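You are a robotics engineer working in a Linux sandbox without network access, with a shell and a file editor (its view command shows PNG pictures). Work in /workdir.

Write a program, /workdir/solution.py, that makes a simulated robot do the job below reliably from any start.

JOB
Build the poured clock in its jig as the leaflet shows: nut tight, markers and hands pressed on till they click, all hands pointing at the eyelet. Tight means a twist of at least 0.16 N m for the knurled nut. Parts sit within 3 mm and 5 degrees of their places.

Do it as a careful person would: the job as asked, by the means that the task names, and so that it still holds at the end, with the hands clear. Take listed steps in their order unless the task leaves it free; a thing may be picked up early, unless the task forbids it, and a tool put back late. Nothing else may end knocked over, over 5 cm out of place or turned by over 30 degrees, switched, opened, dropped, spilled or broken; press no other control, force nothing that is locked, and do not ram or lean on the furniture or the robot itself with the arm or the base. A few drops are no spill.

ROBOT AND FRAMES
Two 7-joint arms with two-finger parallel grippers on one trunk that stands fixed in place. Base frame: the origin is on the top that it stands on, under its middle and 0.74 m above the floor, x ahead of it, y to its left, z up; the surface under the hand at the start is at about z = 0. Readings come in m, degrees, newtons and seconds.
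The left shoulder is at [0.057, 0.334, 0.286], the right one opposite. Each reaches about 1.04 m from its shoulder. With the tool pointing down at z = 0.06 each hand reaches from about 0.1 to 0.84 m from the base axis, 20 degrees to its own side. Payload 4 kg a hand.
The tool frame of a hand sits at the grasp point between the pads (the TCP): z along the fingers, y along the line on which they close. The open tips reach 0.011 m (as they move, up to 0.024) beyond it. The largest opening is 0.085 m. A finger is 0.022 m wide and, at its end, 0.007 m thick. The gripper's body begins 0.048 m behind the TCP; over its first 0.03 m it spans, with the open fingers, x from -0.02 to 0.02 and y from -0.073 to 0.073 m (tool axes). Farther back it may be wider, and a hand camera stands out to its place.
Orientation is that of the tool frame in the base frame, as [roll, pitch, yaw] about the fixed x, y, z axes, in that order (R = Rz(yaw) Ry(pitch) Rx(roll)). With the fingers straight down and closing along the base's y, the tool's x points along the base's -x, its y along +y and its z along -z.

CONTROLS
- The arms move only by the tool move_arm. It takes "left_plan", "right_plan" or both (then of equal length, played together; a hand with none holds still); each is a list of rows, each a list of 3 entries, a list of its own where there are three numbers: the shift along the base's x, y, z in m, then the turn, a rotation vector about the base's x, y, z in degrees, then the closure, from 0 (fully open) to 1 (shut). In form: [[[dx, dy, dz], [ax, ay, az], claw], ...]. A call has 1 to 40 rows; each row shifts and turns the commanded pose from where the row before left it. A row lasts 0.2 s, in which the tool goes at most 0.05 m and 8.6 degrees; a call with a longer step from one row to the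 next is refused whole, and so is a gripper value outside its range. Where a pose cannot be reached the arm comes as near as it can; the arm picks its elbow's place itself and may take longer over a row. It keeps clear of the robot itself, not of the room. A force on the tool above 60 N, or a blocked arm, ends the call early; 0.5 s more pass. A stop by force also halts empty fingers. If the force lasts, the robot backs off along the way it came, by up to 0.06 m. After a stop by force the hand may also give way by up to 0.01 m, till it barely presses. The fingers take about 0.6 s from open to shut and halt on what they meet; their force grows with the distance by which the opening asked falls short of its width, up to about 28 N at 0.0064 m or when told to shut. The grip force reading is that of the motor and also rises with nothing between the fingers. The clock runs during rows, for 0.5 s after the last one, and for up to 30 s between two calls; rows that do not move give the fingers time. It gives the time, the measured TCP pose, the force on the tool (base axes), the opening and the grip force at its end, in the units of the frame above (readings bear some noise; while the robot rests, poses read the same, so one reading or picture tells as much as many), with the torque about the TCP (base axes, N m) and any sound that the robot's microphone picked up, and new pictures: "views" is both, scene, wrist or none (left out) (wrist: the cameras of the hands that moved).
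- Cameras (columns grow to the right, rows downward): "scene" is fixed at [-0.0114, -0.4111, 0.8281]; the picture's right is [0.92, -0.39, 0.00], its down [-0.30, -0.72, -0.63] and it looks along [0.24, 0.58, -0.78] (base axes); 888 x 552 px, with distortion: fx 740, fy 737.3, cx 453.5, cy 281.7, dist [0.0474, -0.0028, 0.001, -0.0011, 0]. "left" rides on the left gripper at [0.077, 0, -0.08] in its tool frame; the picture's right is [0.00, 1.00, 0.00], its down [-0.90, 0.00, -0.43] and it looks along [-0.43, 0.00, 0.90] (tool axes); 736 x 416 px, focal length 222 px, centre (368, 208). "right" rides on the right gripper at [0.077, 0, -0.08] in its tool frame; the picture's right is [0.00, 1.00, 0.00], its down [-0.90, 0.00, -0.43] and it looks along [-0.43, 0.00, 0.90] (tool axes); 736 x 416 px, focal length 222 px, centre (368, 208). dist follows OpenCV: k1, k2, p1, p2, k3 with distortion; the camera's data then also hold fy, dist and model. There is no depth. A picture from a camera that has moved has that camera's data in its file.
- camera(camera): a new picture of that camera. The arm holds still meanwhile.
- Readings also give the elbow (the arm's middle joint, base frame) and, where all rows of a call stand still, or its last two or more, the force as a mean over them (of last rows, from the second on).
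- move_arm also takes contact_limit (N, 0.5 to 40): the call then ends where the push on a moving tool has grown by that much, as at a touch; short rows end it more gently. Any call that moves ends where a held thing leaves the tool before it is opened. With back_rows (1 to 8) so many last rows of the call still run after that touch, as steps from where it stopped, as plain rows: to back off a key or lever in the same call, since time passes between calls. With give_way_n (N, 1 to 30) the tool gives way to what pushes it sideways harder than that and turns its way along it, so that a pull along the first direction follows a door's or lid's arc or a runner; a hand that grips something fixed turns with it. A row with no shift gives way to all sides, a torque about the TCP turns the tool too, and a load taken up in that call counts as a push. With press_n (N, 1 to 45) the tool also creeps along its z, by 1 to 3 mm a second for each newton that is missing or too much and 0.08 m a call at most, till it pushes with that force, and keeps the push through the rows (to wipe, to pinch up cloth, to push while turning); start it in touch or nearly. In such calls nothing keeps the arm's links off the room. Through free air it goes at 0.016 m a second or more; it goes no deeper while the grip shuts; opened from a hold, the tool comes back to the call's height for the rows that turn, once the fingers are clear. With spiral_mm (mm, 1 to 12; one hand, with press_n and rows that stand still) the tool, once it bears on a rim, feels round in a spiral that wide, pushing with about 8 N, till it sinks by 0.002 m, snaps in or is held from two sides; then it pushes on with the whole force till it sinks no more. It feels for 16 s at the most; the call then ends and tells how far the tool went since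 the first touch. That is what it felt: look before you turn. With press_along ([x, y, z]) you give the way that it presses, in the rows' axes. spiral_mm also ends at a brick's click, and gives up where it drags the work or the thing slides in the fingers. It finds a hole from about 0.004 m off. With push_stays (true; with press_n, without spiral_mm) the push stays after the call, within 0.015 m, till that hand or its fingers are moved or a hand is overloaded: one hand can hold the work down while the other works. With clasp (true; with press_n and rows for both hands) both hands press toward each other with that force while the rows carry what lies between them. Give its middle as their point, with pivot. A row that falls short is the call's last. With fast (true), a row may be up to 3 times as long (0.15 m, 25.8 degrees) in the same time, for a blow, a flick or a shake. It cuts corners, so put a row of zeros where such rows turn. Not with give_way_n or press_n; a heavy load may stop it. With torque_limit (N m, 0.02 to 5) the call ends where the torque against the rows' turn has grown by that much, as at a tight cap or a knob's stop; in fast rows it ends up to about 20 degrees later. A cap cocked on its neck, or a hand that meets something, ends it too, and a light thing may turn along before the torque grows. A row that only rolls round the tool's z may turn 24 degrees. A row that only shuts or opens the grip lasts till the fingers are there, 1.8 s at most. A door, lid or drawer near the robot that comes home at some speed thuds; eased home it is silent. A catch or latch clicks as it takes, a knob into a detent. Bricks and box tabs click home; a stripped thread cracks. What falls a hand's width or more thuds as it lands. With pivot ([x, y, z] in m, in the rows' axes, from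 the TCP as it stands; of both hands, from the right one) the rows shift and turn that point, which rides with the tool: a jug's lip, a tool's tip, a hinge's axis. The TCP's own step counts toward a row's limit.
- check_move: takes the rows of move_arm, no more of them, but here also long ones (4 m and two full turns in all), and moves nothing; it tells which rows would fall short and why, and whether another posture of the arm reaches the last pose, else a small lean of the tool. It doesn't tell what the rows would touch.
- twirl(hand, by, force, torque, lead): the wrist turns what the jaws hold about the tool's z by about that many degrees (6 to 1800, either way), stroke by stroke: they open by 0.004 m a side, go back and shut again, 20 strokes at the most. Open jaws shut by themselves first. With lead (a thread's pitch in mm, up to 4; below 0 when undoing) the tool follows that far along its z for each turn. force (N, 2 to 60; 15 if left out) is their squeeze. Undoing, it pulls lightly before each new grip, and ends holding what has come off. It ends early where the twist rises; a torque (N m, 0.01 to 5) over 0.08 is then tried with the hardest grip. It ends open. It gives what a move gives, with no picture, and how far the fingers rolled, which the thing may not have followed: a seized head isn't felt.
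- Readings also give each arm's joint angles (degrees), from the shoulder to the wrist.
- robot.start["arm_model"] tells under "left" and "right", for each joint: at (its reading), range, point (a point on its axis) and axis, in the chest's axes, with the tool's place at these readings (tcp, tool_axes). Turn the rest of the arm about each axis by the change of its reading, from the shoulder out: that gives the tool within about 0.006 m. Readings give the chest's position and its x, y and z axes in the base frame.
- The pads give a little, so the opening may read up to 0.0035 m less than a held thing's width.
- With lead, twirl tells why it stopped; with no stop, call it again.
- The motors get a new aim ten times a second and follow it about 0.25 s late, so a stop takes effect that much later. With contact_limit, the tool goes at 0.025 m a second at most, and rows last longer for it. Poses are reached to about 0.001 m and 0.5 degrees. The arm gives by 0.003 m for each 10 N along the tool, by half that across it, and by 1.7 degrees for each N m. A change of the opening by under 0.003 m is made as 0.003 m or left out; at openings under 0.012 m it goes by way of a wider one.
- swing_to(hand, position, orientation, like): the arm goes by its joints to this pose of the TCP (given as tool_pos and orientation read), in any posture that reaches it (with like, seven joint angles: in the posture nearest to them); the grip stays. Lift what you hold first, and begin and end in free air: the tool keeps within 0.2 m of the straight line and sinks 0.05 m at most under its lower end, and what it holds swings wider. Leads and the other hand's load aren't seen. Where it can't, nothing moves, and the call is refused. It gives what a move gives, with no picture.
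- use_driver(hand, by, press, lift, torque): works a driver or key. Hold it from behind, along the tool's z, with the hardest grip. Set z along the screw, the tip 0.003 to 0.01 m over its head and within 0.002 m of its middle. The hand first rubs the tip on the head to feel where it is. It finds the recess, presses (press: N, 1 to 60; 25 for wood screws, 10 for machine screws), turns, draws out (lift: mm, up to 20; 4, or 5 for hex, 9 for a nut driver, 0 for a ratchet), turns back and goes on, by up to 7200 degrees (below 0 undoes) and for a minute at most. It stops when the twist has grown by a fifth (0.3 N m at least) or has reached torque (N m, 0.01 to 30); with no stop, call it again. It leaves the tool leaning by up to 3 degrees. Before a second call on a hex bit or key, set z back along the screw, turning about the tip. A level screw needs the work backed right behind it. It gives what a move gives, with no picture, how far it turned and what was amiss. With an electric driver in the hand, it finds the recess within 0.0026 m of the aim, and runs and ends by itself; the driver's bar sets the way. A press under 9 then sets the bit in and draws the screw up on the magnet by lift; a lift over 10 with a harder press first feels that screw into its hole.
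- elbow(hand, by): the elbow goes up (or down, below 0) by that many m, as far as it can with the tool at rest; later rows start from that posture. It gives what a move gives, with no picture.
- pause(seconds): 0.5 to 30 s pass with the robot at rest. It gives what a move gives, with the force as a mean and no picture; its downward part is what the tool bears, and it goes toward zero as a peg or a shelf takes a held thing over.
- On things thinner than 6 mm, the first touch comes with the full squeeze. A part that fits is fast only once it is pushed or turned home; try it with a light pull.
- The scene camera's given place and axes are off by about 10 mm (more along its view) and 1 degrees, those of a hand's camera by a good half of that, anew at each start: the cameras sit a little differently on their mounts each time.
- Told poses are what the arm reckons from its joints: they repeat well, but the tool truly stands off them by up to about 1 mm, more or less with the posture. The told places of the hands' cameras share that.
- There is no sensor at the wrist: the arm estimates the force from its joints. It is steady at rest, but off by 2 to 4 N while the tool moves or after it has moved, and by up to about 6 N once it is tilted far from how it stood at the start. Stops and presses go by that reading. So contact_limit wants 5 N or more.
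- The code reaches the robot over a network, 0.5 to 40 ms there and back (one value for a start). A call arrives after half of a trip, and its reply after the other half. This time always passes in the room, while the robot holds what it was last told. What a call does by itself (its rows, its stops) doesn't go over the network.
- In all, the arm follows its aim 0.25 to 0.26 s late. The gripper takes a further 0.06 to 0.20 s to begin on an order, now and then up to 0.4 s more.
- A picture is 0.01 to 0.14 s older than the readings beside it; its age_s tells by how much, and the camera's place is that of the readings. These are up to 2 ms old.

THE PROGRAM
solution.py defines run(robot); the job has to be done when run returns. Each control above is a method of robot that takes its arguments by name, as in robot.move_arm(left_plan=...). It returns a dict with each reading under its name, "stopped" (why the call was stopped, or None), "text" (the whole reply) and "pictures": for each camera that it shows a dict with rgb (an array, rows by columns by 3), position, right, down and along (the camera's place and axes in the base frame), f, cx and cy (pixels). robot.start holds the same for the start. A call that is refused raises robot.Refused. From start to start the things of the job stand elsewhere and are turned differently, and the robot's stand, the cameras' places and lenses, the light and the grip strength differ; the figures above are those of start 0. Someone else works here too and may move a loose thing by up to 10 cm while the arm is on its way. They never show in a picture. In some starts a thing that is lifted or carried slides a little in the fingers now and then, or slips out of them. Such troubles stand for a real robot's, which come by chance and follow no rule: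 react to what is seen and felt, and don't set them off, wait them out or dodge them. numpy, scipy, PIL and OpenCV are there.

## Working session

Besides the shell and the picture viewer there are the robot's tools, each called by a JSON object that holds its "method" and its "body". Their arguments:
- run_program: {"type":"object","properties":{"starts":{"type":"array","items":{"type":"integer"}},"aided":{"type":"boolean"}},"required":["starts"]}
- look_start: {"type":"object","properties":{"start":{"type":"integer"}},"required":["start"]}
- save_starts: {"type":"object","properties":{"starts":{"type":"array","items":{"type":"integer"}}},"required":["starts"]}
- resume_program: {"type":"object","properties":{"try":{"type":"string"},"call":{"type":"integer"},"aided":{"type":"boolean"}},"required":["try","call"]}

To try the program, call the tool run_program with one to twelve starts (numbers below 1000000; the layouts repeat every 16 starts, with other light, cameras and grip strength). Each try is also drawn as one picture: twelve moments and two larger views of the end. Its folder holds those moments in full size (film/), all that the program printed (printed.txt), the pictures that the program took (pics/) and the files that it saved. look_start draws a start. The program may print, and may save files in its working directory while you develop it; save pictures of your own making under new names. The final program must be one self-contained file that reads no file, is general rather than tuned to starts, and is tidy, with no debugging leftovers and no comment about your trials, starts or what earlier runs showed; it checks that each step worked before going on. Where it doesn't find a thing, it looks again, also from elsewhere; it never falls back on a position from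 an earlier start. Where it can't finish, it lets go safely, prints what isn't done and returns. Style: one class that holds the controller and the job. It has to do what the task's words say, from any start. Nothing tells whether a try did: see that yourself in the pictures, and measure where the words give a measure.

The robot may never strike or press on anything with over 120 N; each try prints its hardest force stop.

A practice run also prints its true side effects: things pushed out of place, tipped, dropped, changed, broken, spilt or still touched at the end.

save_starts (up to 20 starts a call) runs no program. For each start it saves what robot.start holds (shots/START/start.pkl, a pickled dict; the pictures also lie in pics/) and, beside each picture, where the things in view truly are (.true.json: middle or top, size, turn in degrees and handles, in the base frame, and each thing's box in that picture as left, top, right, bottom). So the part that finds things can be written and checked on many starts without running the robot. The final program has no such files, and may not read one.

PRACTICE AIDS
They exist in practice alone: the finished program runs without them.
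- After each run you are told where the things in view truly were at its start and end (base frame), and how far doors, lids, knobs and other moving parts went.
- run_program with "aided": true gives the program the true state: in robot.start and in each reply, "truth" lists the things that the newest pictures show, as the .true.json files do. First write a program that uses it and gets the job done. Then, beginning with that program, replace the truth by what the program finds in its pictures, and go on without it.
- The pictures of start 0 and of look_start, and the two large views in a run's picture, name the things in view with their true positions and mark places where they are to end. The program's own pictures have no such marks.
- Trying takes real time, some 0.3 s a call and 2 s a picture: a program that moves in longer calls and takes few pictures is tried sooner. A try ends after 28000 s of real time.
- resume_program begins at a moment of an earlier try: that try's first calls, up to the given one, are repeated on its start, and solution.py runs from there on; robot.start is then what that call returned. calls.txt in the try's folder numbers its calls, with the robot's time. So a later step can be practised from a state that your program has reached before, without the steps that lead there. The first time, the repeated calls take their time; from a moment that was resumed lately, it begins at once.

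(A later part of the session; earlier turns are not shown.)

```bash
cd /workdir && sed -n 1,380p src/f_robot.py
```

```text
# ---------------------------------------------------------------- the robot and its job

CRADLE_OPENING = 50.0
TRIES = 8
STROKE = 150.0
NUT_TWIST = 0.185  # N m
STIFFNESS = 2.1  # of an arm along its tool, in N per mm
PARKING = {"left": (330, 480, 260), "right": (380, -480, 260)}
SURVEY = {  # the camera's place, then the tool's heading and lean
    "left": [(330, 340, 250, 45, 0), (330, 90, 250, 15, 0), (300, -50, 220, 90, 20), (300, 130, 250, 100, -20),
             (260, 0, 250, 170, 0), (400, 130, 220, 180, -15), (330, 230, 250, 180, 15), (300, 60, 230, 235, 0),
             (350, 340, 250, 250, 0)],
    "right": [(330, -270, 250, -40, 0), (330, -20, 250, -15, 0), (300, -50, 220, -90, 20), (320, -320, 250, -100, 0),
              (330, -400, 250, -180, 0), (400, -130, 220, -180, -15), (240, -190, 260, -170, 15),
              (240, 40, 250, -180, 0), (300, -100, 240, -235, -20), (320, -370, 250, -250, 0)]}
KIT = [(FACE, 1), (MOVEMENT, 1), (NUT, 1), (RUBBER, 1), (STEEL, 1), (HOUR_HAND, 1), (MINUTE_HAND, 1), (SECOND_HAND, 1),
       (LARGE, 4), (SMALL, 8)]


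class ClockBuilder:
    """Finds the kit with the hands' cameras and builds the clock. A mishap raises RuntimeError and is tried again."""

    def __init__(self, robot):
        self.robot = robot
        self.state = robot.start
        self.mishaps = (RuntimeError, ValueError, robot.Refused)
        chest = np.array(robot.start["chest position"]) * 1000
        self.arms = {hand: arm_from(robot.start["arm_model"][hand], chest) for hand in HANDS}
        self.cameras = {hand: SimpleNamespace(mount=np.eye(4), offset=np.zeros(3), grey=np.full(3, 128.0))
                        for hand in HANDS}
        self.aim = {hand: self.pose(hand) for hand in HANDS}
        self.opening = {hand: FULL_OPENING for hand in HANDS}
        self.load = {hand: None for hand in HANDS}
        self.clicked = False
        self.loose, self.built, self.lost, self.failed = [], [], [], []
        self.jig = self.anchor = self.clock = self.clutter = self.leaflet = self.rack_heading = None

    # ------------------------------------------------------------ moving

    def pose(self, hand):
        """The measured tool pose, in the frame that both arms share."""
        position = np.array(self.state[hand + "_tool_pos"]) * 1000 - self.cameras[hand].offset
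        return frame(position, Rotation.from_euler("xyz", self.state[hand + "_orientation"], degrees=True).as_matrix())

    def width(self, hand):
        return self.state[hand + "_grip_width"] * 1000

    def plans(self, paths):
        return {hand + "_plan": [[((b[:3, 3] - a[:3, 3]) / 1000).tolist(),
                                  Rotation.from_matrix(b[:3, :3] @ a[:3, :3].T).as_rotvec(degrees=True).tolist(),
                                  1 - self.opening[hand] / FULL_OPENING]
                                 for a, b in zip([self.aim[hand]] + poses, poses)] for hand, poses in paths.items()}

    def follow(self, paths, **options):
        """Takes the hands through their poses, a row each; tells whether they got to the end."""
        for first in range(0, max(map(len, paths.values())), 40):
            pieces = {hand: poses[first:first + 40] for hand, poses in paths.items()}
            self.state = self.robot.move_arm(**self.plans(pieces), **options)
            self.clicked |= any(line.startswith("heard") and "snap" in line for line in self.state["text"].split("\n"))
            for hand, piece in pieces.items():
                self.aim[hand] = self.pose(hand) if self.state["stopped"] or "press_n" in options else piece[-1]
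            if self.state["stopped"]:
                return False
        return True

    def move(self, hand, goal, step=20.0, **options):
        return self.follow({hand: between(self.aim[hand], goal, step)}, **options)

    def set_grip(self, hand, opening):
        self.opening[hand] = opening
        self.follow({hand: [self.aim[hand]]})

    def reachable(self, paths):
        sparse = {hand: poses[::-int(np.ceil(len(poses) / 40))][::-1] for hand, poses in paths.items()}
        return "fall short" not in self.robot.check_move(**self.plans(sparse))["text"]

    def spins(self, hand, goal):
        """Both ways to turn to the goal's heading, first the one that leaves the wrist most room."""
        arm, start = self.arms[hand], self.aim[hand]
        first, last = (bearing(wrist_of(arm, pose)) for pose in (start, goal))
        short = wrap(heading_of(goal) - heading_of(start))
        roll = self.state[hand + "_joint angles"][6] * arm.signs[6] + wrap(last - first)
        return sorted((short, short - np.copysign(360, short)), key=lambda spin: abs(roll - spin) + 0.3 * abs(spin))

    def route(self, hand, goal, spin):
        """Up, across and down to the goal, keeping the wrist out of the dead zone round the shoulder."""
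        arm, start = self.arms[hand], self.aim[hand]
        if apart(start[:3, 3], goal[:3, 3]) < 12 and abs(spin) < 20:
            return between(start, goal, 30, spin) + [goal]
        first, last = (within_reach(arm, at_height(pose, max(pose[2, 3], TRAVEL_Z))) for pose in (start, goal))
        nearest = min(np.hypot(*wrist_of(arm, pose)[:2]) for pose in (first, last))
        path = between(start, first, 40, least=0)
        for pose in between(first, last, 36, spin):
            path += between((path or [start])[-1], within_reach(arm, pose, nearest), 48, least=0)
        return path + between(last, goal, 30, least=0) + [goal]

    def low_route(self, hand, goal, spin):
        """A way that keeps the load just clear of what stands on the bench, bowed round what is tall."""
        arm, start, load = self.arms[hand], self.aim[hand], self.load[hand]
        points = np.vstack([hand_points(round(load.width))] + [apply(load.grip, body.rims[:, :3]) for body in load.part.solids])
        floor = np.maximum(ndimage.maximum_filter(self.room(clutter=TALL_CLUTTER)[..., 0], 15), 10) + 12
        nearest = min(np.hypot(*wrist_of(arm, pose)[:2]) for pose in (start, goal))
        straight = [start] + between(start, goal, 20, spin)
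        aside = np.outer(np.sin(np.linspace(0, np.pi, len(straight))), np.cross(UP, goal[:3, 3] - start[:3, 3]))
        ways = []
        for bow in (0, -0.15, 0.15, -0.3, 0.3):
            poses = [within_reach(arm, shifted(pose, bow * by), nearest) for pose, by in zip(straight, aside)]
            levels = ndimage.maximum_filter1d([pose[2, 3] + max(look_up(floor, places) - places[:, 2])
                                               for pose in poses for places in [apply(pose, points)]], 3)
            ways.append((levels.mean() + 15 * abs(bow), list(map(at_height, poses, levels))))
        path = []
        for pose in min(ways, key=lambda way: way[0])[1] + [goal]:
            path += between((path or [start])[-1], pose, 28, least=0)
        return path + [goal]

    def travel(self, hand, goal, beyond=None):
        """Goes to a pose in free air if a way there, and on to the pose beyond, is in reach. Loads are kept low."""
        low = self.load[hand] and max(self.aim[hand][2, 2], goal[2, 2]) < -0.8
        for spin in self.spins(hand, goal):
            for route in (self.low_route, self.route) if low else (self.route,):
                path = route(hand, goal, spin)
                if self.reachable({hand: path + ([] if beyond is None else between(goal, beyond, 30))}):
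                    self.arrive(hand, self.follow({hand: path}))
                    return True
        return False

    def swing(self, hand, goal):
        """Goes to a pose by the joints, for when the present posture has no way there."""
        start, high = (within_reach(self.arms[hand], at_height(pose, max(pose[2, 3], 220)), 300)
                       for pose in (self.aim[hand], goal))
        self.move(hand, start, 40)
        for _, joints in postures(self.arms[hand], high)[:3]:
            try:
                self.state = self.robot.swing_to(
                    hand=hand, position=((high[:3, 3] + self.cameras[hand].offset) / 1000).tolist(), like=joints.tolist(),
                    orientation=Rotation.from_matrix(high[:3, :3]).as_euler("xyz", degrees=True).tolist())
            except self.robot.Refused:
                continue
            self.aim[hand] = self.pose(hand)
            return True
        return False

    def arrive(self, hand, undisturbed):
        """After a move in free air: trims the aim toward where the tool is, and checks the hand's load."""
        gap = self.pose(hand)[:3, 3] - self.aim[hand][:3, 3]
        self.aim[hand] = self.pose(hand) if np.linalg.norm(gap) > 3 else blend(self.aim[hand], self.pose(hand), 0.4)
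        if self.load[hand] and not self.holds(hand):
            raise RuntimeError(f"the {self.load[hand].part.name} left the fingers")
        if not undisturbed:
            raise RuntimeError(f"the {hand} arm was stopped on its way")

    def holds(self, hand):
        return abs(self.width(hand) - self.load[hand].width) < 3.5

    def option(self, hand, pose, lift, opening, room=None, cost=0.0, **facts):
        """A pose to work at, the pose to come from, and a cost for posture, crowding and the way there."""
        hover = backed(pose, lift)
        found = postures(self.arms[hand], pose)
        cost += found[0][0] if found else np.inf
        cost += max(0, 155 - np.hypot(*wrist_of(self.arms[OTHER[hand]], pose)[:2])) / 5
        if found and room is not None:
            cost += crowding(room, pose, opening)
        cost += abs(wrap(heading_of(pose) - heading_of(self.aim[hand]))) / 300 + self.parked(hand)
        return SimpleNamespace(hand=hand, pose=pose, hover=hover, opening=opening, cost=cost, **facts)

    def go_over_best(self, options, alone=True):
        """Brings a hand over the cheapest option that it can work, and returns that option."""
        cheapest = min((option.cost for option in options), default=np.inf)
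        options, order = [option for option in options if option.cost < cheapest + 8], []
        while options and len(order) < 12:
            best = min(options, key=lambda option: option.cost + sum(likeness(option, tried) for tried in order))
            order.append(best)
            options = [option for option in options if option is not best]
        for by_joints in (False, True):
            for option in order[:3] if by_joints else order:
                if alone:
                    self.park(OTHER[option.hand])
                if not self.load[option.hand]:
                    self.opening[option.hand] = option.opening
                if (not by_joints or self.swing(option.hand, option.hover)) \
                        and self.travel(option.hand, option.hover, option.pose):
                    return option
        raise RuntimeError("a place is out of reach")

    def parked(self, hand):
        return apart(self.aim[hand][:3, 3], PARKING[hand]) < 20

    def park(self, hand):
        if not self.parked(hand):
            self.go_over_best([self.option(hand, frame(PARKING[hand], tool_axes(heading)), 0, FULL_OPENING)
                               for heading in range(0, 360, 30)], alone=False)

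    def feel_down(self, hand, goal, limit=6.0):
        """Goes on along the tool to just past the goal, or till it meets that force; tells how far short it ends."""
        self.move(hand, backed(goal, -limit / 3), 2.5, contact_limit=limit)
        return float((goal[:3, 3] - self.pose(hand)[:3, 3]) @ goal[:3, 2])

    def back_off(self, hand, by=60.0):
        start = self.aim[hand]
        path = between(start, backed(start, 10), 5) + between(backed(start, 10), backed(start, by), 25)
        self.arrive(hand, self.follow({hand: path}))

    # ------------------------------------------------------------ looking

    def look(self, hand):
        picture = self.robot.camera(camera=hand)["pictures"][hand]
        camera = self.cameras[hand]
        return view_from(picture, camera, shifted(self.pose(hand), camera.offset), self.width(hand))

    def survey(self, hand):
        """Pictures of the hand's side of the bench from all round."""
        self.park(OTHER[hand])
        self.opening[hand] = FULL_OPENING
        views = []
        for *place, heading, lean in SURVEY[hand]:
            pose = frame(place, tool_axes(heading, lean)) @ frame(-CAMERA)
            if self.travel(hand, pose) or (self.swing(hand, pose) and self.travel(hand, pose)):
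                views.append(self.look(hand))
        return views

    def look_round(self, place, hands=HANDS, height=140.0):
        """Pictures of a place from up to four sides, by the hand that has it easiest."""
        room = self.room() if self.jig else None

        def options(hand, heading):
            poses = [(backed(frame(place * [1, 1, 0], tool_axes(heading + turn, lean)), height), abs(turn) / 50 - lean / 15)
                     for turn in (0, -20, 20) for lean in (0, -18, -35)]
            return [self.option(hand, pose, 0, FULL_OPENING, room, cost) for pose, cost in poses
                    if room is None or not blocks_sight(room, pose, place)]

        sides = {hand: [options(hand, bearing(self.arms[hand].shoulder - place) + turn) for turn in (-120, -40, 40, 120)]
                 for hand in hands}
        hand = min(hands, key=lambda hand: sum(min([8] + [option.cost for option in side]) for side in sides[hand]))
        roll = self.state[hand + "_joint angles"][6] * self.arms[hand].signs[6]
        views = []
        for side in sides[hand][::1 if roll > 0 else -1]:
            with suppress(RuntimeError):
                self.go_over_best(side)
                views.append(self.look(hand))
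        return views

    def calibrate(self, hand, views):
        """Measures a hand's camera from its views, keeping what is known of the arm's offset."""
        offset = self.cameras[hand].offset
        self.cameras[hand] = measure_camera(views)
        self.cameras[hand].offset = offset
        for view in views:
            corrected(view, self.cameras[hand])

    def gauge_height(self, hand, jig, view):
        """Feels for the floor of the jig's pocket, which tells the fingers' height better than pictures do."""
        floor = apply(jig, UP * POCKET_FLOOR)
        goal = self.go_over_best([self.option(hand, grip_pose(floor, heading, 0), 60, 0)
                                  for heading in bearing(jig[:3, 0]) + np.arange(0, 360, 90)]).pose
        self.move(hand, backed(goal, 8))
        error, camera = self.feel_down(hand, backed(goal, -4)) - 4, self.cameras[hand]
        if abs(error) < 5:
            camera.offset += error * UP
            camera.mount = shifted(camera.mount, -error * view.tool[:3, 2] @ view.told[:3, :3])
            self.aim[hand] = self.pose(hand)
        self.back_off(hand)

    def take_bearings(self):
        """Measures both cameras, ties both arms to the jig and finds the kit."""
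        views, jig = [], None
        for hand in ("right", "left"):
            seen = self.survey(hand)
            if jig is None:
                self.calibrate(hand, seen)
                sightings = search(seen, JIG, [0], BENCH_LOW, BENCH_HIGH, [], 1)
                if not sightings:
                    raise RuntimeError("the jig was not found")
                jig = sightings[0]
            close = self.look_round(place_of(jig), [hand], 150)
            self.calibrate(hand, seen + close)
            found = identify(close, JIG, [jig.pose, shifted(jig.pose, 2 * UP)], loose=(3, 3, 3, 0.01, 0.01, 5))
            if hand == "right":
                ways = [at_height(turned(found.pose, turn), 0) for turn in (0, 180)]
                jig.pose = max(ways, key=lambda pose: share_of(close, "plain", apply(pose, [[EYELET, 0, 56]])))
            offset = place_of(found) - place_of(jig)
            self.cameras[hand].offset += offset
            self.aim[hand] = shifted(self.aim[hand], -offset)
            self.gauge_height(hand, jig.pose, close[0])
            views += [corrected(view, self.cameras[hand]) for view in seen + close]
        self.jig, self.anchor, self.clock = jig, jig, jig.pose
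        self.built = [SimpleNamespace(part=JIG_BULK, pose=jig.pose), SimpleNamespace(part=ROBOT_BULK, pose=np.eye(4))]
        spots = np.vstack([camera.spots for camera in self.cameras.values()])
        tall = spots[(spots[:, 2] > 60) & (spots[:, 0] > place_of(jig)[0] + 100)]
        self.leaflet = np.median(tall[:, 0] - LEAFLET_SLOPE * tall[:, 2]) if len(tall) else BENCH_HIGH[0]
        self.take_stock(views)

    def take_stock(self, views):
        """Finds the loose parts, and maps what else stands on the bench."""
        self.loose = []
        for part, count in KIT:
            self.loose += search(views, part, part.rests, BENCH_LOW, (self.leaflet - 10, BENCH_HIGH[1]),
                                 self.built + self.loose, count)
        self.clutter = footprints(views) & (ndimage.maximum_filter(heights_of(
            [thing for thing in self.loose if thing.part.kind in ("marker", "movement")]), 3) == 0)
        racked = [place_of(thing) for thing in self.loose if thing.part.kind == "washer"]
        self.rack_heading = bearing(racked[0] - racked[1]) + 90 if len(racked) > 1 else 0.0

    def room(self, thing=None, ahead=False, clutter=LOW_CLUTTER):
        """How high things stand round a loose thing; ahead counts the face as already in the jig."""
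        others = [other for other in self.loose + self.built if other is not thing]
        if ahead:
            others.append(SimpleNamespace(part=FACE, pose=at_height(self.clock, FACE.seat)))
        heights = heights_of(others)
        if thing is None or on_the_table(thing.part, thing.pose)[2, 3] > thing.pose[2, 3] - 4:
            heights = np.maximum(heights, clutter * self.clutter)
        ahead_of_leaflet = BENCH_LOW[0] + BENCH_CELL * np.arange(len(heights)) - self.leaflet + 15
        return with_margins(np.maximum(heights, ahead_of_leaflet[:, None] / LEAFLET_SLOPE).astype(np.float32))

    def seek(self, part, near=None):
        """Looks for a part that is not where it was: round its last place, then over the whole bench."""
        known, seen = self.loose + self.built, []
        levels = {0.0, *part.rests}
        if part is not FACE:
            levels |= {JIG_BASE, TRAY_TOP, *(thing.pose[2, 3] + FACE.top for thing in known if thing.part is FACE)}
        far_end = np.array([self.leaflet - 10, BENCH_HIGH[1]])

        def trust(thing):
            return thing.quality - 0.06 * sum(apart(backed(pose, -24)[:3, 3], place_of(thing)) < 15 for pose in self.failed)

        def sightings(views, low, high, count):
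            found = search(views, part, sorted(levels), low, high, known, count)
            if not any(trust(thing) > CERTAIN for thing in found):
                found += rummage(views, part, low, high, known)
            return sorted(found, key=trust, reverse=True)

        def close_look(place):
            seen.extend(sightings(self.look_round(place), np.maximum(place[:2] - 130, BENCH_LOW),
                                  np.minimum(place[:2] + 130, far_end), 2))
            return any(trust(thing) > CERTAIN for thing in seen)

        if near is None or not close_look(near):
            hints = sightings(self.survey("left") + self.survey("right"), BENCH_LOW, far_end, 3)
            if not any(close_look(place_of(hint)) for hint in hints[:4]):
                seen += hints
        if not seen:
            raise RuntimeError(f"a {part.name} was not found")
        self.loose.append(max(seen, key=trust))
        return self.loose[-1]

    def forget(self, thing):
        self.loose = [other for other in self.loose if other is not thing]

    def confirm(self, thing, view):
        """The thing as a close view shows it, or None if it is not there as believed."""
        seen = identify([view], thing.part, [thing.pose], 7.5)
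        if not as_expected(seen) or apart(place_of(seen), place_of(thing)) > 4:
            return None
        if thing.part.kind == "marker":
            views, levels = [view] + thing.views[:2], thing.part.rests if thing.views else [0.0]
            rival = identify(views, thing.part, resting_poses(thing.part, levels, place_of(seen)))
            differs = rival.pose[:3, 2] @ seen.pose[:3, 2] < 0.8 or abs(rival.pose[2, 3] - seen.pose[2, 3]) > 4
            if differs and rival.gain > refine(views, thing.part, seen.pose).gain + 3:
                return None
        return seen

    def load_seen(self, hand, view):
        """The held part as the hand's camera shows it; it takes clear edges to believe that it slid far."""
        tool, load = self.pose(hand), self.load[hand]
        slides = np.arange(-8, 8.1, 0.5)
        turns = np.arange(-12, 13, 2) if load.part.kind == "hand" else [0]
        _, pose = max((best_shift([view], load.part, turned(tool @ load.grip, turn), np.outer(slides, tool[:3, 0]),
                                  1.2 * np.minimum(slides ** 2, 9)) for turn in turns), key=lambda item: item[0])
        return refine([view], load.part, pose, (0.7, 0.1, 0.01, 0.01, 0.01, 3), tool[:3, :3])

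    # ------------------------------------------------------------ handling

    def grasps(self, thing, able=HANDS, ahead=False):
        """Every way for either hand to take a thing. It costs more if it went wrong before, or if it leaves the
        thing in a hand that is not able to mount it."""
        room, slack = self.room(thing, ahead), 20 if thing.part is MOVEMENT else 8

        def extra(hand, use, pose):
            detour = use != "move" and (OTHER[hand] if use == "pass" else hand) not in able
```

```bash
cd /workdir && sed -n 381,750p src/f_robot.py
```

```text
            return 3 * detour + sum(4 * np.exp(-apart(backed(failed, -24)[:3, 3], backed(pose, -24)[:3, 3]) / 10)
                                    * (failed[:3, 1] @ pose[:3, 1]) ** 8 for failed in self.failed)

        return [self.option(hand, pose, 60, max(width, thing.part.width) + slack, room, cost + extra(hand, use, pose),
                            use=use, width=width)
                for use, cost, pose, width in grips_for(thing, self.rack_heading) for hand in HANDS]

    def pick(self, thing, able=HANDS):
        """Takes hold of a thing after a close look at it, and lifts it; returns the grasp."""
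        doubted = None
        for _ in range(4):
            grasp = self.go_over_best(self.grasps(thing, able))
            seen = self.confirm(thing, self.look(grasp.hand))
            if seen or doubted and apart(place_of(doubted), place_of(thing)) < 4:
                break
            self.forget(thing)
            doubted, thing = thing, self.seek(thing.part, place_of(thing))
        else:
            raise RuntimeError(f"a {thing.part.name} is not where it was seen")
        hand, part, seen = grasp.hand, thing.part, seen or thing
        goal = seen.pose @ np.linalg.inv(thing.pose) @ grasp.pose
        thing.pose = seen.pose
        self.failed.append(goal)
        free = self.move(hand, backed(goal, 22), 5, contact_limit=10) and self.move(hand, goal, 4, contact_limit=6)
        if np.linalg.norm(self.pose(hand)[:3, 3] - goal[:3, 3]) > (4 if free else 2.5):
            raise RuntimeError(f"the fingers did not get down beside the {part.name}")
        if not free:
            self.move(hand, backed(self.aim[hand], 0.6))
        grip = np.linalg.inv(self.pose(hand)) @ seen.pose
        grip[1, 3] -= apply(grip, UP * 7.5 if part.kind == "marker" else np.zeros(3))[1]
        self.set_grip(hand, part.width - 4 if part is RUBBER else 0)
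        if abs(self.width(hand) - grasp.width) > 2.5:
            self.set_grip(hand, grasp.opening)
            raise RuntimeError(f"the fingers missed the {part.name}")
        self.failed.pop()
        self.forget(thing)
        self.load[hand] = SimpleNamespace(part=part, grip=grip, width=self.width(hand), rest=thing.pose)
        self.arrive(hand, self.move(hand, shifted(self.aim[hand], 15 * UP), 5))
        return grasp

    def release(self, hand):
        """Lets go and backs off; returns the part where it was left."""
        load = self.load[hand]
        left = SimpleNamespace(part=load.part, pose=self.pose(hand) @ load.grip, views=[])
        self.load[hand] = None
        self.set_grip(hand, load.width + 9)
        self.back_off(hand)
        return left

    def set_down(self, hand):
        """Puts the load on a free spot of the table that is easy to reach; returns it as a loose thing."""
        load, room = self.load[hand], self.room(ahead=True)
        free = ndimage.distance_transform_edt(room[..., 0] < 5) * BENCH_CELL
        needed = 20 + max(np.linalg.norm(body.corners, axis=1).max() for body in load.part.solids)

        def bother(spot):
            return (sum(max(0, abs(apart(spot, self.arms[arm].shoulder) - 470) - 160) for arm in HANDS) / 15
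                    + apart(spot, self.aim[hand][:3, 3]) / 200 - min(look_up(free, spot), needed + 25) / 12)

        spots = grid_over((120, -500), (self.leaflet - 70, 400), 20).reshape(-1, 3)
        spots = sorted(spots[look_up(free, spots) > needed], key=bother)[:8]
        rests = [(cost + bother(spot), frame(spot, rot("z", turn)) @ stance)
                 for cost, stance in stances_for(load) for spot in spots for turn in range(0, 360, 30)]
        options = [self.option(hand, pose, 0, load.width + 9, room, cost, rest=rest) for cost, rest in rests
                   for pose in [rest @ np.linalg.inv(load.grip)] if pose[2, 2] < -0.35]
        for option in options:
            option.hover = shifted(option.pose, 25 * UP)
        choice = self.go_over_best(options)
        self.move(hand, shifted(choice.pose, 8 * UP))
        self.move(hand, shifted(choice.pose, -3 * UP), 2, contact_limit=5)
        thing = self.release(hand)
        thing.pose = choice.rest
        self.loose.append(thing)
        return thing

    def hand_over(self, giver):
        """The other hand takes the marker, held by its peg, by the head; returns that hand."""
        taker, load = OTHER[giver], self.load[giver]
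        heading, meeting = -90 * SIDE[taker], np.array([400, self.clock[1, 3] + 140, 200])
        taking = frame(meeting, tool_axes(heading, 90) @ rot("z", 180)) @ frame(UP * -fingertip(load.part.width))
        grip = frame(UP * (fingertip(load.part.width) + load.part.tips), rot("x", 180))
        givings = [taking @ grip @ frame(np.zeros(3), rot("z", turn)) @ np.linalg.inv(load.grip)
                   for turn in range(0, 360, 2)]
        giving = max(givings, key=lambda pose: pose[2, 0] - pose[2, 2])
        self.go_over_best([self.option(giver, giving, 0, 0)])
        self.go_over_best([self.option(taker, taking, 50, 34)], alone=False)
        taking = self.pose(giver) @ np.linalg.inv(giving) @ taking
        self.move(taker, backed(taking, 15))
        if not self.move(taker, taking, 3, contact_limit=6):
            self.move(taker, backed(self.aim[taker], 2))
        self.set_grip(taker, 0)
        if abs(self.width(taker) - load.part.width) > 2.5:
            self.set_grip(taker, 34)
            raise RuntimeError(f"the {taker} hand missed the {load.part.name}")
        self.load[taker] = SimpleNamespace(part=load.part, grip=grip, width=self.width(taker), rest=np.eye(4))
        self.release(giver)
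        return taker

    def fetch(self, part, place=np.zeros(3)):
        """Returns the hand that holds such a part, gripped fit for mounting it at that place of the clock."""
        point = apply(self.clock, place + UP * (part.seat + part.tips))
        costs = {hand: min(self.option(hand, grip_pose(point, heading, part.width), 0, 0).cost
                           for heading in range(0, 360, 30)) for hand in HANDS}
        able = [hand for hand in HANDS if costs[hand] < min(costs.values()) + 5]
        for _ in range(5):
            things = [thing for thing in self.loose if thing.part is part] or [self.seek(part)]
            grasp = self.pick(min(things, key=lambda thing: apart(place_of(thing), self.clock[:3, 3])), able)
            hand = self.hand_over(grasp.hand) if grasp.use == "pass" else grasp.hand
            if grasp.use != "move" and hand in able:
                return hand
            self.set_down(hand)
        raise RuntimeError(f"no good grip on a {part.name}")

    def free_hands(self):
        """Backs both hands off, sets down what they hold and notes what they lost."""
        for hand in HANDS:
            if self.load[hand] and not self.holds(hand):
                self.lost.append((self.load[hand].part, self.pose(hand)[:3, 3]))
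                self.load[hand] = None
            if not self.load[hand] and self.opening[hand] < self.width(hand) - 1:
                self.set_grip(hand, self.width(hand) + 8)
            self.aim[hand] = self.pose(hand)
            if not self.parked(hand):
                self.back_off(hand, 50)
        for hand in HANDS:
            if self.load[hand]:
                self.set_down(hand)

    def attempt(self, step, *arguments):
        """Does a step; after a mishap it frees the hands, finds what was lost and begins the step again."""
        for tries in range(TRIES):
            try:
                if tries:
                    self.free_hands()
                while self.lost:
                    self.seek(*self.lost[0])
                    self.lost.pop(0)
                return step(*arguments)
            except self.mishaps as mishap:
                if tries == TRIES - 1:
                    raise
                print(f"Trying again: {mishap}.")

    # ------------------------------------------------------------ the job

    def line_up(self, hand, place, turns, above):
        """Carries the load over its seat and lines it up from one look at both; returns the tool's pose there."""
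        load = self.load[hand]
        seats = [self.clock @ frame(place + UP * load.part.seat, rot("z", turn)) for turn in turns]
        room = self.room()
        choice = self.go_over_best([self.option(hand, seat @ np.linalg.inv(load.grip), above - load.part.seat,
                                                load.width + 9, room, seat=seat) for seat in seats])
        view = self.look(hand)
        held, anchor = self.load_seen(hand, view), refine([view], self.anchor.part, self.anchor.pose)
        load.grip = np.linalg.inv(self.pose(hand)) @ held.pose
        return anchor.pose @ np.linalg.inv(self.anchor.pose) @ choice.seat @ np.linalg.inv(load.grip)

    def slip_on(self, hand, goal, first, slack):
        """Lowers the load from the first height to within slack of the goal. Where it catches, it slides in a spiral
        and then tries places round about. Returns the goal as it was found."""
        self.move(hand, backed(goal, first), 15)
        self.clicked = False
        for number, offset in enumerate([(0, 0), (0, 0), *circle(1.0, count=6), *circle(2.0, count=8)]):
            trial = shifted(goal, np.r_[offset, 0])
            if number == 1:
                self.follow({hand: [self.aim[hand]] * 3}, press_n=8, spiral_mm=3)
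                trial = at_height(self.aim[hand], goal[2, 3])
            elif number:
                self.move(hand, shifted(self.aim[hand], 3 * UP))
                self.move(hand, at_height(trial, self.aim[hand][2, 3]))
            short = self.feel_down(hand, trial)
            if not self.holds(hand):
                break
            if short < slack:
                return trial
        raise RuntimeError(f"the {self.load[hand].part.name} does not go on")

    def feel_top(self, hand, part, pose):
        """Sets the fingertips on a part that should lie at the pose; tells how much higher it is, and the tool's pose."""
        top = grip_pose(apply(pose, UP * part.top), heading_of(self.aim[hand]), part.straddle)
        self.move(hand, backed(top, 12))
        self.set_grip(hand, part.straddle)
        return self.feel_down(hand, top), top

    def leave_seated(self, hand):
        """Lets the load go and checks that it lies at its seat: by a look, and by touch if that leaves a doubt."""
        left = self.release(hand)
        seat = frame(self.clock[:3, 3] + UP * left.part.landing, left.pose[:3, :3])
        seen = identify([self.look(hand)], left.part, [seat], 2.5)
        if seen.fit < 0.6 or apart(place_of(seen), seat[:3, 3]) > 3:
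            high, _ = self.feel_top(hand, left.part, seat)
            self.back_off(hand)
            if not -1.3 < high < 2.5:
                self.loose.append(left)
                raise RuntimeError(f"the {left.part.name} does not sit right")
        self.built.append(SimpleNamespace(part=left.part, pose=seat))

    def clear_round_jig(self):
        """Moves away the markers that would be hard to take once the face is in the jig."""
        def hindered(thing):
            now, then = (min(grasp.cost for grasp in self.grasps(thing, HANDS, ahead)) for ahead in (False, True))
            return then > max(4, now + 1)

        for marker in [thing for thing in self.loose if thing.part.kind == "marker" and hindered(thing)]:
            self.set_down(self.pick(marker).hand)

    def mount_movement(self):
        hand = self.fetch(MOVEMENT)
        self.slip_on(hand, self.line_up(hand, np.zeros(3), range(0, 360, 90), 70), 10, 2.5)
        self.leave_seated(hand)

    def mount_washer(self, part):
        hand = self.fetch(part)
        self.slip_on(hand, self.line_up(hand, np.zeros(3), range(0, 360, 30), 95), 86 - part.seat, part.landing - part.seat + 3 - min(0, part.tips))
        self.leave_seated(hand)

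    def carry_face(self, hold, poses, **options):
        return self.follow({hand: [pose @ hold[hand] for pose in poses] for hand in HANDS}, **options)

    def reach_round_face(self, face, seat):
        """Brings both hands over the face's rim in a way that also lets them set it on its seat."""
        room, ways = self.room(face), []
        for angle in range(0, 360, 10):
            for flips in ((0, 0), (180, 180), (180, 0)):
                options = [self.option(hand, pose @ hold, 60, CRADLE_OPENING, room) for pose in (face.pose, seat)
                           for hand, hold in cradle(angle, flips, -4).items()]
                across = abs(wrap(bearing(options[0].pose[:3, 3] - options[1].pose[:3, 3]) - 90)) / 60
                ways.append((sum(option.cost for option in options) + across ** 2, angle, flips, options[:2]))
        above = [at_height(pose, 100) for pose in (face.pose, seat)]
        carry = [face.pose, *between(*above, 30), seat]
        for cost, angle, flips, options in sorted(ways, key=lambda way: way[0])[:12]:
            if cost == np.inf:
                break
            with suppress(RuntimeError):
                self.go_over_best(options[:1])
                self.go_over_best(options[1:], alone=False)
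                if self.reachable({hand: [pose @ hold for pose in carry]
                                   for hand, hold in cradle(angle, flips, 0).items()}):
                    return angle, flips
        raise RuntimeError("the face is out of reach")

    def mount_face(self):
        face = next((thing for thing in self.loose if thing.part is FACE), None) or self.seek(FACE)
        seat = at_height(self.clock, FACE.seat)
        way = self.reach_round_face(face, seat)
        seen = identify([self.look(hand) for hand in HANDS], FACE, [face.pose])
        if seen.quality < SURE:
            self.forget(face)
            self.seek(FACE, place_of(face))
            raise RuntimeError("the face was not where it had been")
        loose, tight = cradle(*way, -4), cradle(*way, 6)
        self.carry_face(loose, between(at_height(seen.pose, seen.pose[2, 3] + 60), seen.pose, 12))
        for squeeze in (0, 2, 4, 6):
            self.carry_face(cradle(*way, squeeze), [seen.pose])
        lifted, over = at_height(seen.pose, 100), at_height(seat, 100)
        self.carry_face(tight, between(seen.pose, lifted, 7) + between(lifted, over, 18, least=8)
                        + between(over, at_height(over, 88), 6))
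        over = at_height(over, 88)
        self.forget(face)
        if apart(*(self.pose(hand)[:3, 3] for hand in HANDS)) < apart(*(hold[:3, 3] for hold in tight.values())) + 5:
            self.seek(FACE, seat[:3, 3])
            raise RuntimeError("the face left the hands")
        held = refine([self.look(hand) for hand in HANDS], FACE, over, (3, 3, 2, 1.5, 1.5, 5), wide=(8, 5))
        correction = np.linalg.inv(held.pose if held.quality > SURE else over) @ over
        correction = frame(correction[:3, 3], rot("z", bearing(correction[:3, 0])))
        self.carry_face(tight, [pose @ correction for pose in [over] * 2 + between(over, at_height(seat, 52), 4)])
        self.carry_face(tight, [pose @ correction for pose in between(at_height(seat, 52), at_height(seat, 43), 2)],
                        contact_limit=6)
        self.carry_face(loose, [seat @ correction] * 2 + between(seat, at_height(seat, 110), 15))
        placed = identify([self.look(hand) for hand in HANDS], FACE, [seat], loose=(3, 3, 3, 2, 2, 5))
        if placed.quality < SURE or abs(placed.pose[2, 3] - FACE.seat) > 2 or placed.pose[2, 2] < np.cos(np.radians(2)):
            self.loose.append(placed)
            raise RuntimeError("the face does not sit right")
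        self.anchor = refine(placed.views, FACE, seat)
        self.clock = at_height(self.anchor.pose, 0)
        self.built.append(self.anchor)

    def roll(self, hand, angle, step, **options):
        """Turns the tool about its own axis, clockwise if above 0; tells whether it got to the end."""
        start, count = self.aim[hand], int(np.ceil(max(1, abs(angle) / step)))
        return self.follow({hand: [turned(start, -angle * n / count) for n in range(1, count + 1)]}, **options)

    def tighten_nut(self):
        """Screws the nut down, stroke by stroke, till it holds the twist; then feels its height."""
        seat = self.clock[:3, 3] + NUT.seat * UP
        easiest = {hand: bearing(self.arms[hand].shoulder - seat) for hand in HANDS}
        choice = self.go_over_best([self.option(hand, grip_pose(seat + 2 * UP, easiest[hand] + STROKE / 2, NUT.width), 45,
                                                NUT.width + 9) for hand in HANDS])
        hand, grip = choice.hand, choice.pose
        self.move(hand, grip, 6, contact_limit=8)
        total = twist = 0.0
        while twist < NUT_TWIST:
            self.set_grip(hand, 0)
            if abs(self.width(hand) - NUT.width) > 2.5 or total > 11 * 360:
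                raise RuntimeError("the nut does not get tight")
            if total < 360:
                self.move(hand, backed(self.aim[hand], -1))
            if not self.roll(hand, STROKE, 12, torque_limit=NUT_TWIST + 0.06):
                self.roll(hand, 8, 2)
            went = (heading_of(grip) - heading_of(self.aim[hand]) + 30) % 360 - 30
            # The arm's friction misleads the torque reading, but not what falls away as the fingers open.
            twist = self.state[hand + "_wrist_torque"][2]
            self.set_grip(hand, NUT.width + 9)
            twist -= self.state[hand + "_wrist_torque"][2]
            total += max(went, 20)
            self.move(hand, frame(grip[:3, 3], self.aim[hand][:3, :3]))
            self.roll(hand, -30 * round(went / 30), 24)
        high, _ = self.feel_top(hand, NUT, frame(seat))
        self.back_off(hand)
        if high > 1.8:
            raise RuntimeError("the nut binds before it is down")
        self.built[-1].pose = frame(seat)

    def push(self, hand, pose, force):
        """Pushes with that force on what the tool touches at the pose, then eases off."""
        self.move(hand, backed(pose, -force / STIFFNESS), 1.5)
        self.move(hand, self.pose(hand), 3)

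    def press_home(self, hand, goal):
        """Pushes the load on till it clicks; if it slides in the fingers first, the fingertips press on its top."""
        part, seat = self.load[hand].part, goal @ self.load[hand].grip
        self.push(hand, goal, 18)
        placed = self.release(hand)
        if not self.clicked:
            _, top = self.feel_top(hand, part, seat)
            for force in (22, 32):
                if not self.clicked:
                    self.push(hand, top, force)
            self.back_off(hand)
        if not self.clicked:
            self.loose.append(placed)
            raise RuntimeError(f"the {part.name} does not click")
        self.built.append(placed)

    def mount_marker(self, hour):
        hand = self.fetch(SMALL if hour % 3 else LARGE, HOURS[hour])
        goal = self.line_up(hand, HOURS[hour], range(0, 360, 20), 72)
        self.press_home(hand, self.slip_on(hand, goal, 8, 3.8))

    def mount_hand(self, part):
        hand = self.fetch(part)
        goal = self.line_up(hand, np.zeros(3), [0], 95)
        self.press_home(hand, self.slip_on(hand, goal, 86 - part.seat, 3.5))

    def steps(self):
        return ([("finding the kit", self.take_bearings), ("clearing round the jig", self.clear_round_jig),
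                 ("movement", self.mount_movement), ("rubber washer", self.mount_washer, RUBBER),
                 ("face", self.mount_face), ("steel washer", self.mount_washer, STEEL),
                 ("nut", self.mount_washer, NUT), ("tightening the nut", self.tighten_nut)]
                + [(f"marker {hour or 12}", self.mount_marker, hour)
                   for hour in sorted(range(12), key=lambda hour: hour % 3 > 0)]
                + [(part.name, self.mount_hand, part) for part in (HOUR_HAND, MINUTE_HAND, SECOND_HAND)])

    def run(self):
        steps = self.steps()
        try:
            while steps:
                self.attempt(*steps[0][1:])
                steps.pop(0)
            print("The clock is built.")
        except self.mishaps as mishap:
            print(f"Gave up: {mishap}. Not done: {', '.join(step[0] for step in steps)}.")
            with suppress(*self.mishaps):
                self.free_hands()
        for hand in HANDS:
            with suppress(*self.mishaps):
                self.park(hand)
```

```bash
cd /workdir && cat mk.sh; cat dev/main.py; cat dev/x22.py; cat dr.py; cat lg.py
```

```text
#!/bin/bash
# dev build; ./mk.sh final -> production; ./mk.sh FILE -> dev build plus an experiment file
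cd /workdir
if [ "$1" = final ]; then cat src/*.py > solution.py; printf '\n\ndef run(robot):\n    ClockBuilder(robot).run()\n' >> solution.py
else cat src/*.py dev/main.py $1 dev/harness.py > solution.py; fi
python -m py_compile solution.py && wc -l solution.py

def _wrap(name, after):
    f = getattr(ClockBuilder, name)
    def g(self, *a, **k):
        r = f(self, *a, **k)
        try: after(self, r, *a, **k)
        except Exception: dbg('WRAPERR', _tb.format_exc()[-300:])
        return r
    setattr(ClockBuilder, name, g)
def _desc(t):
    return '%s %s ax%s yaw%.1f q%.2f' % (t.part.name, place_of(t), np.round(t.pose[:3, 2], 1), bearing(t.pose[:3, 0]), getattr(t, 'quality', 0))
def _true(self, t):
    T = [u for u in self.robot.truth or [] if t.part.name.split()[0] in u['name']]
    if not T: return ''
    u = min(T, key=lambda u: apart(np.array(u['centre']) * 1000, place_of(t)))
    return 'TRUE %s tilt%s yaw%s' % (np.array(u['centre']) * 1000, u['tilt'], u['yaw'])
_wrap('take_stock', lambda s, r, v: [dbg('  * jig', _desc(s.jig), 'leaflet %.0f' % s.leaflet, {h: (c.offset, c.mount[:3, 3]) for h, c in s.cameras.items()})] + [dbg('  * stock', _desc(t)) for t in s.loose])
_wrap('confirm', lambda s, r, t, v: dbg('  * confirm', _desc(t), '->', r and (place_of(r) - place_of(t), round(r.quality, 2)), _true(s, t)))
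_wrap('load_seen', lambda s, r, h, v: dbg('  * held', r.part.name, 'd', (np.linalg.inv(s.pose(h)) @ r.pose)[:3, 3] - s.load[h].grip[:3, 3], 'dyaw %.1f q%.2f' % (wrap(bearing(r.pose[:3, 0]) - bearing((s.pose(h) @ s.load[h].grip)[:3, 0])), r.quality), 'at', apply(r.pose, UP * r.part.top / 2), _true(s, r)))
_wrap('feel_down', lambda s, r, h, g, *a: dbg('  * short %.1f' % r, a, s.clicked))
_wrap('go_over_best', lambda s, r, o, **k: dbg('  * over', r.hand, getattr(r, 'use', ''), r.pose[:3, 3], 'h%.0f lean%.0f cost%.1f' % (heading_of(r.pose), np.degrees(np.arccos(-r.pose[2, 2] * 0.999999)), r.cost)))
_wrap('seek', lambda s, r, *a: dbg('  * seek', _desc(r), _true(s, r)))
_wrap('feel_top', lambda s, r, h, p, q: dbg('  * top', p.name, '%.1f' % r[0]))
_wrap('line_up', lambda s, r, *a: dbg('  * lineup shift', (r[:3, 3] - s.aim[a[0]][:3, 3])[:2], 'meas-aim', s.pose(a[0])[:3, 3] - s.aim[a[0]][:3, 3]))
_wrap('gauge_height', lambda s, r, h, *a: dbg('  * gauge', h, s.cameras[h].offset, s.cameras[h].mount[:3, 3]))
_wrap('pick', lambda s, r, t, *a: dbg('  * picked', t.part.name, r.use, 'w%.1f force %.1f' % (s.width(r.hand), s.state[r.hand + '_gripper_force'])))
_lu = {}
_wrap('line_up', lambda s, r, *a: _lu.update(goal=r))
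_wrap('push', lambda s, r, h, g, f: dbg('  * push', h, f, s.clicked, 'base', s.pose(h)[:3, 3] - (_lu['goal'] if s.load[h] else g)[:3, 3]))
_ident = identify
def identify(views, part, *a, **k):
    r = _ident(views, part, *a, **k)
    if part.kind in ('face', 'jig') and r.quality > 0.25: dbg('  * ident', _desc(r), 'tilt %.1f' % np.degrees(np.arccos(min(1, r.pose[2, 2]))))
    return r
_refine = refine
def refine(views, part, pose, *a, **k):
    r = _refine(views, part, pose, *a, **k)
    if k.get('wide') and part is FACE: dbg('  * wide', _desc(r), 'moved', r.pose[:3, 3] - pose[:3, 3])
    return r
_print = print
def print(*a, **k):
    _print(*a, **k)
    if 'file' not in k: dbg('!!!', *a)
def dev_main(robot):
    import os
    if os.path.exists('/workdir/dev/resume.txt'):
        src, n = [l.split() for l in open('/workdir/dev/resume.txt') if l.split()[0].split('_')[1] == os.getcwd().split('_')[-1]][0]
        d = _pk.load(open('/workdir/runs/%s/state%s.pkl' % (src, n), 'rb'))
        parts = {(p.name, len(p.solids)): p for p in globals().values() if isinstance(p, SimpleNamespace) and hasattr(p, 'solids')}
        b = ClockBuilder.__new__(ClockBuilder); b.__dict__.update(d); b.robot = robot; b.mishaps = (RuntimeError, ValueError, robot.Refused)
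        for t in b.loose + b.built + [b.jig, b.anchor]: t.part = parts[t.part.name, len(t.part.solids)]
        first = int(n)
    else:
        b = ClockBuilder(robot); first = 0
    steps = b.steps()[first:]
    last = int(os.environ.get('LAST', open('/workdir/dev/last.txt').read() if os.path.exists('/workdir/dev/last.txt') else 99))
    def marked(i, name, f):
        def g(*a):
            if g.fresh:
                g.fresh = False
                dbg('==== step %d %s after call %d t=%.0f' % (i, name, robot.n, robot.st.get('time', 0)))
                if i:
                    for t in b.loose + b.built + [b.jig, b.anchor]:
                        for v in getattr(t, 'views', []): v.maps = {}
                    if i in (1, 2, 3, 4, 5, 6, 7, 8, 12, 20): _pk.dump({k: v for k, v in b.__dict__.items() if k not in ('robot', 'steps', 'mishaps')}, open('state%d.pkl' % i, 'wb'))
            return f(*a)
        g.fresh = True
        return g
    b.steps = lambda: [(s[0], marked(i + first, s[0], s[1]), *s[2:]) for i, s in enumerate(steps) if i + first <= last]
    b.run()
    _pk.dump(b.cameras, open('cal.pkl', 'wb'))

_tum = tumbled
def tumbled(views, part, tint, place):
    r = _tum(views, part, tint, place)
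    dbg('  * tumbled', place, '->', _desc(r), 'fit %.2f' % r.fit)
    return r
import os as _os
_rng = np.random.default_rng(int(_os.getcwd().split('start')[-1]) + SEED)
_line_up = ClockBuilder.line_up
def line_up(self, hand, place, turns, above):
    load = self.load[hand]
    todo = DROPS.get(load.part.name)
    if todo:
        kind = todo.pop(0)
        if kind == 'jig':
            p = apply(self.clock, place) + _rng.uniform(15, 90) * toward(_rng.uniform(0, 360))
            p[2] = look_up(ndimage.maximum_filter(self.room()[..., 0], 45 if load.part is MOVEMENT else 15), p) + 12
            lean = 0
        else:
            free = ndimage.distance_transform_edt(self.room()[..., 0] < 5) * BENCH_CELL
            spots = grid_over((200, -250), (450, 330), 10).reshape(-1, 3)
            spots = spots[look_up(free, spots) > (45 if kind == 'high' else -1)]
            p = spots[_rng.integers(len(spots))].copy()
            p[2] = 110 if kind == 'high' else look_up(ndimage.maximum_filter(self.room(clutter=46)[..., 0], 45), p) + 22
            lean = -_rng.uniform(30, 60) if kind == 'high' else 0
        self.go_over_best([self.option(hand, frame(p, rot('z', t) @ rot('y', lean * s)) @ np.linalg.inv(load.grip), 0, 0) for t in range(0, 360, 30) for s in (1, -1)])
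        dbg('  * DROP', kind, load.part.name, p)
        self.set_grip(hand, 85)
        self.move(hand, shifted(self.aim[hand], 40 * UP))
        self.set_grip(hand, 0)
        self.arrive(hand, True)
    return _line_up(self, hand, place, turns, above)
ClockBuilder.line_up = line_up
#!/usr/bin/env python
"""dr.py RUN: drops, finds and mishaps"""
import glob,re,sys
for d in sorted(glob.glob('/workdir/runs/%s*'%sys.argv[1])):
    n=0; out=[]
    for l in open(d+'/dbg.txt'):
        m=re.match(r'#(\d+)',l)
        if m: n=int(m.group(1))
        l=re.sub(r' +',' ',l.strip()).replace('[ ','[').replace(' ]',']')
        l=re.sub(r'(\d\d)\.\d?(?=[ \]])',r'\1',l)
        if '* DROP' in l: out.append('\n %d DROP %s'%(n,l.split()[2]))
        elif '* seek' in l: out.append('%d '%n+re.sub(r'\* seek \D*?(?=\[)| yaw\S+','',l))
        elif l.startswith('!!!') and 'left the f' not in l: out.append('%d '%n+l[4:].replace('Trying again: ','').replace('the ','')[:26].upper())
        elif '* picked' in l and out: out.append(l.split()[-4])
    print(d.split('/')[-1],' | '.join(out)[:int(sys.argv[2]) if len(sys.argv)>2 else 900])
#!/usr/bin/env python
"""lg.py RUN FROM TO [-q]: log lines between call numbers; lg.py RUN : steps and mishaps"""
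import sys,re,glob
r=sys.argv[1]; d=glob.glob('/workdir/runs/%s*'%r.replace('_','_start') if 'start' not in r else '/workdir/runs/'+r)
d=sorted(d,key=len)[0]
L=open(d+'/dbg.txt').read().split('\n'); n=0
a,b=(int(sys.argv[2]),int(sys.argv[3])) if len(sys.argv)>3 else (None,None)
for l in L:
    m=re.match(r'#(\d+)',l)
    if m: n=int(m.group(1))
    if a is None:
        if l.startswith('!!!') or l.startswith(('REAL','Trace')) or 'Error' in l: print(n,l[:130])
        elif l.startswith('===='): print(l[10:].replace('after call','@'),end=' | ')
    elif a<=n<=b:
        if '-q' not in sys.argv: l=re.sub(r' q\[[^]]*\]','',l)
        if '-s' in sys.argv and m: continue
        l=re.sub(r'stopped in row (\d+) \((\w)\w+ hand\): ',r'STOP\1\2 ',l).replace('the force on the tool changed by as much as','F').replace('np.float64','').replace('move_ ','').replace("'contact_limit'",'cl')
        print(re.sub(r' +',' ',l)[:190])
```

```bash
cd /workdir && ./lg.py 036_47 372 400 | cut -c1-230; echo; ./lg.py 036_47 589 600 | cut -c1-230
```

```text
#372 t579 l [198. 48.7 136.8] [180 0 0] w24.8 F[ 1. -1.7 -0.9] 
==== step 11 marker 9 after call 372 t=579
#374 t583 l [ 109.3 -218.4 88.5] [-180 -20 -75] w24.8 F[ 1. -1.1 -0.5] 
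 * over left move [ 113.9 -237.9 32.5] h-255 lean20 cost5.3
#375 cam l
 * confirm large marker [ 115.2 -242.6 10. ] ax[0. 0. 1.] yaw-0.2 q0.50 -> (array([ 0. , 0.6, -0. ]), (0.49)) TRUE [ 115. -243. 8.] tilt0 yaw2.0
#376 t586 l [ 112.1 -231.1 52. ] [-180 -20 -75] w24.8 F[ 0.9 -1.1 2.1] {cl: 10} 
#377 t587 l [ 114. -238.2 32.2] [-180 -20 -75] w24.8 F[-0.6 -1.5 -0.6] {cl: 6} 
#378 t588 l [ 114.1 -238.2 32. ] [-180 -20 -75] w15.7 F[-0.6 -1.5 -0.5] 
#379 t590 l [ 114.2 -237.8 47.7] [-180 -20 -75] w15.7 F[-1. -2.8 -2.3] 
 * picked large marker move w15.7 force 22.6
#380 check left hand would fall short: row 3, 4 (row 3: the arm would meet the other arm; short by 0.044 m and 0.0 degrees; another posture of the arm reaches the last pose)
#381 check left hand would fall short: row 3 (row 3: the arm would meet the other arm; short by 0.01 m and 0.0 degrees; another posture of the arm reaches the last pose)
#382 check left hand would fall short: row 2, 3, 8 (row 2: the arm would meet the other arm; short by 0.02 m and 0.0 degrees; another posture of the arm reaches the last pose)
#384 t591 l [ 114.6 -238.2 125.4] [-180 -20 -75] w13.6 F[ 0. -1.5 0.4] 
#385 t592 l [ 115.4 -235.7 125.3] [180 -20 -73] w0.0 F[ 0.1 -0.7 -0.5] ['heard: thud', 'STOP1l the held thing left the tool; the commanded pose is now the measured one']
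!!! Trying again: the large marker left the fingers.
#386 t593 l [ 111. -219. 172.6] [180 -20 -73] w0.0 F[-1.3 -3.5 -0.6] 
#387 check left hand would fall short: row 3, 4, 5, 6, 7, 8, 9, 10, 11, 12, 13, 14, 15, 16, 17 (row 3: the arm would meet the other arm; short by 0.004 m and 7.0 degrees; another posture of 
#388 check left hand would fall short: row 6, 7, 8, 9, 10, 11, 12, 13, 14, 15, 16, 17, 18, 19, 20, 21, 22, 23, 24, 25, 26, 27, 28, 29 (row 6: the arm would meet the other arm; short by 0.002
#390 t597 l [ 195.2 -241.9 114.8] [180 -35 176] w85.1 F[-0.2 -1. -0.2] 
 * over left [ 194.6 -240.7 114.7] h-4 lean35 cost3.3
#391 cam l
#393 t600 l [ 140.6 -200. 133.1] [-180 -18 -125] w85.1 F[ 0.6 -0.7 2.4] 
 * over left [ 139. -198.8 133.1] h56 lean18 cost1.4
#394 cam l
#395 check left hand would fall short: row 6, 7 (row 6: the arm would meet the other arm; short by 0.007 m and 7.0 degrees; another posture of the arm reaches the last pose)
#396 check left hand would fall short: row 17, 18, 19, 20, 21, 22, 23, 24, 25, 26, 27, 28, 29, 30, 31, 32, 33, 34, 35, 36 (row 17: the arm would meet the other arm; short by 0.001 m and 4.0 
#397 check left hand would fall short: row 11, 12 (row 11: the arm would meet the robot's body; short by 0.007 m and 4.0 degrees; no clear posture reaches the last pose from here; it does wi
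#398 check left hand would fall short: row 17, 18, 19, 20, 21, 22, 23, 24, 25, 26, 27, 28, 29, 30, 31, 32, 33, 34, 35, 36, 37 (row 17: the arm would meet the other arm; short by 0.001 m and 
#400 t603 l [ 97.5 -196.5 132.7] [-180 -18 -64] w85.1 F[ 0.7 -3. 0.4] 
 * over left [ 95.9 -195.4 133.1] h-244 lean18 cost1.6

#589 t870 r [328.4 13.4 138.2] [180 0 165] w21.3 F[ 0.1 -1.2 -1.7] ['stops so far: 1, the hardest at 67 N']
==== step 13 marker 2 after call 589 t=870
#591 t872 r [371. -24.9 90.8] [180 0 165] w20.6 F[ 0.2 -1.6 -0.4] ['stops so far: 1, the hardest at 67 N']
 * over right mount [370.7 -24.2 31.8] h-15 lean0 cost0.1
#592 cam r
 * confirm small marker [370.7 -24.2 10. ] ax[0. 0. 1.] yaw-0.2 q0.51 -> (array([-0. , -0.1, -0. ]), (0.59)) TRUE [371. -24. 8.] tilt0 yaw-175.0
#593 t875 r [371.1 -24.4 53.1] [180 0 165] w21.3 F[ 0.6 -1.1 1. ] {cl: 10} ['stops so far: 1, the hardest at 67 N']
#594 t876 r [370.4 -23.8 31.5] [180 0 165] w20.6 F[ 0.6 -2. 1. ] {cl: 6} ['stops so far: 1, the hardest at 67 N']
#595 t878 r [370.4 -23.8 31.6] [180 0 165] w12.3 F[ 0.7 -2.2 1.3] ['stops so far: 1, the hardest at 67 N']
#596 t879 r [370.7 -24.1 46.4] [180 0 165] w0.0 F[ 0.5 -0.4 -2.2] ['stops so far: 1, the hardest at 67 N', 'STOP3r the held thing left the tool; the commanded pose is now the measured one']
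!!! Trying again: the small marker left the fingers.
#597 t880 r [370.5 -24.2 96.8] [180 0 165] w0.0 F[ 0.4 -0.4 -1.1] ['stops so far: 1, the hardest at 67 N']
#599 t882 r [370.4 -23.8 139.6] [180 0 164] w85.1 F[ 0. -1.5 -0.9] ['stops so far: 1, the hardest at 67 N']
 * over right [370.7 -24.1 140. ] h-15 lean0 cost0.1
#600 cam r
```

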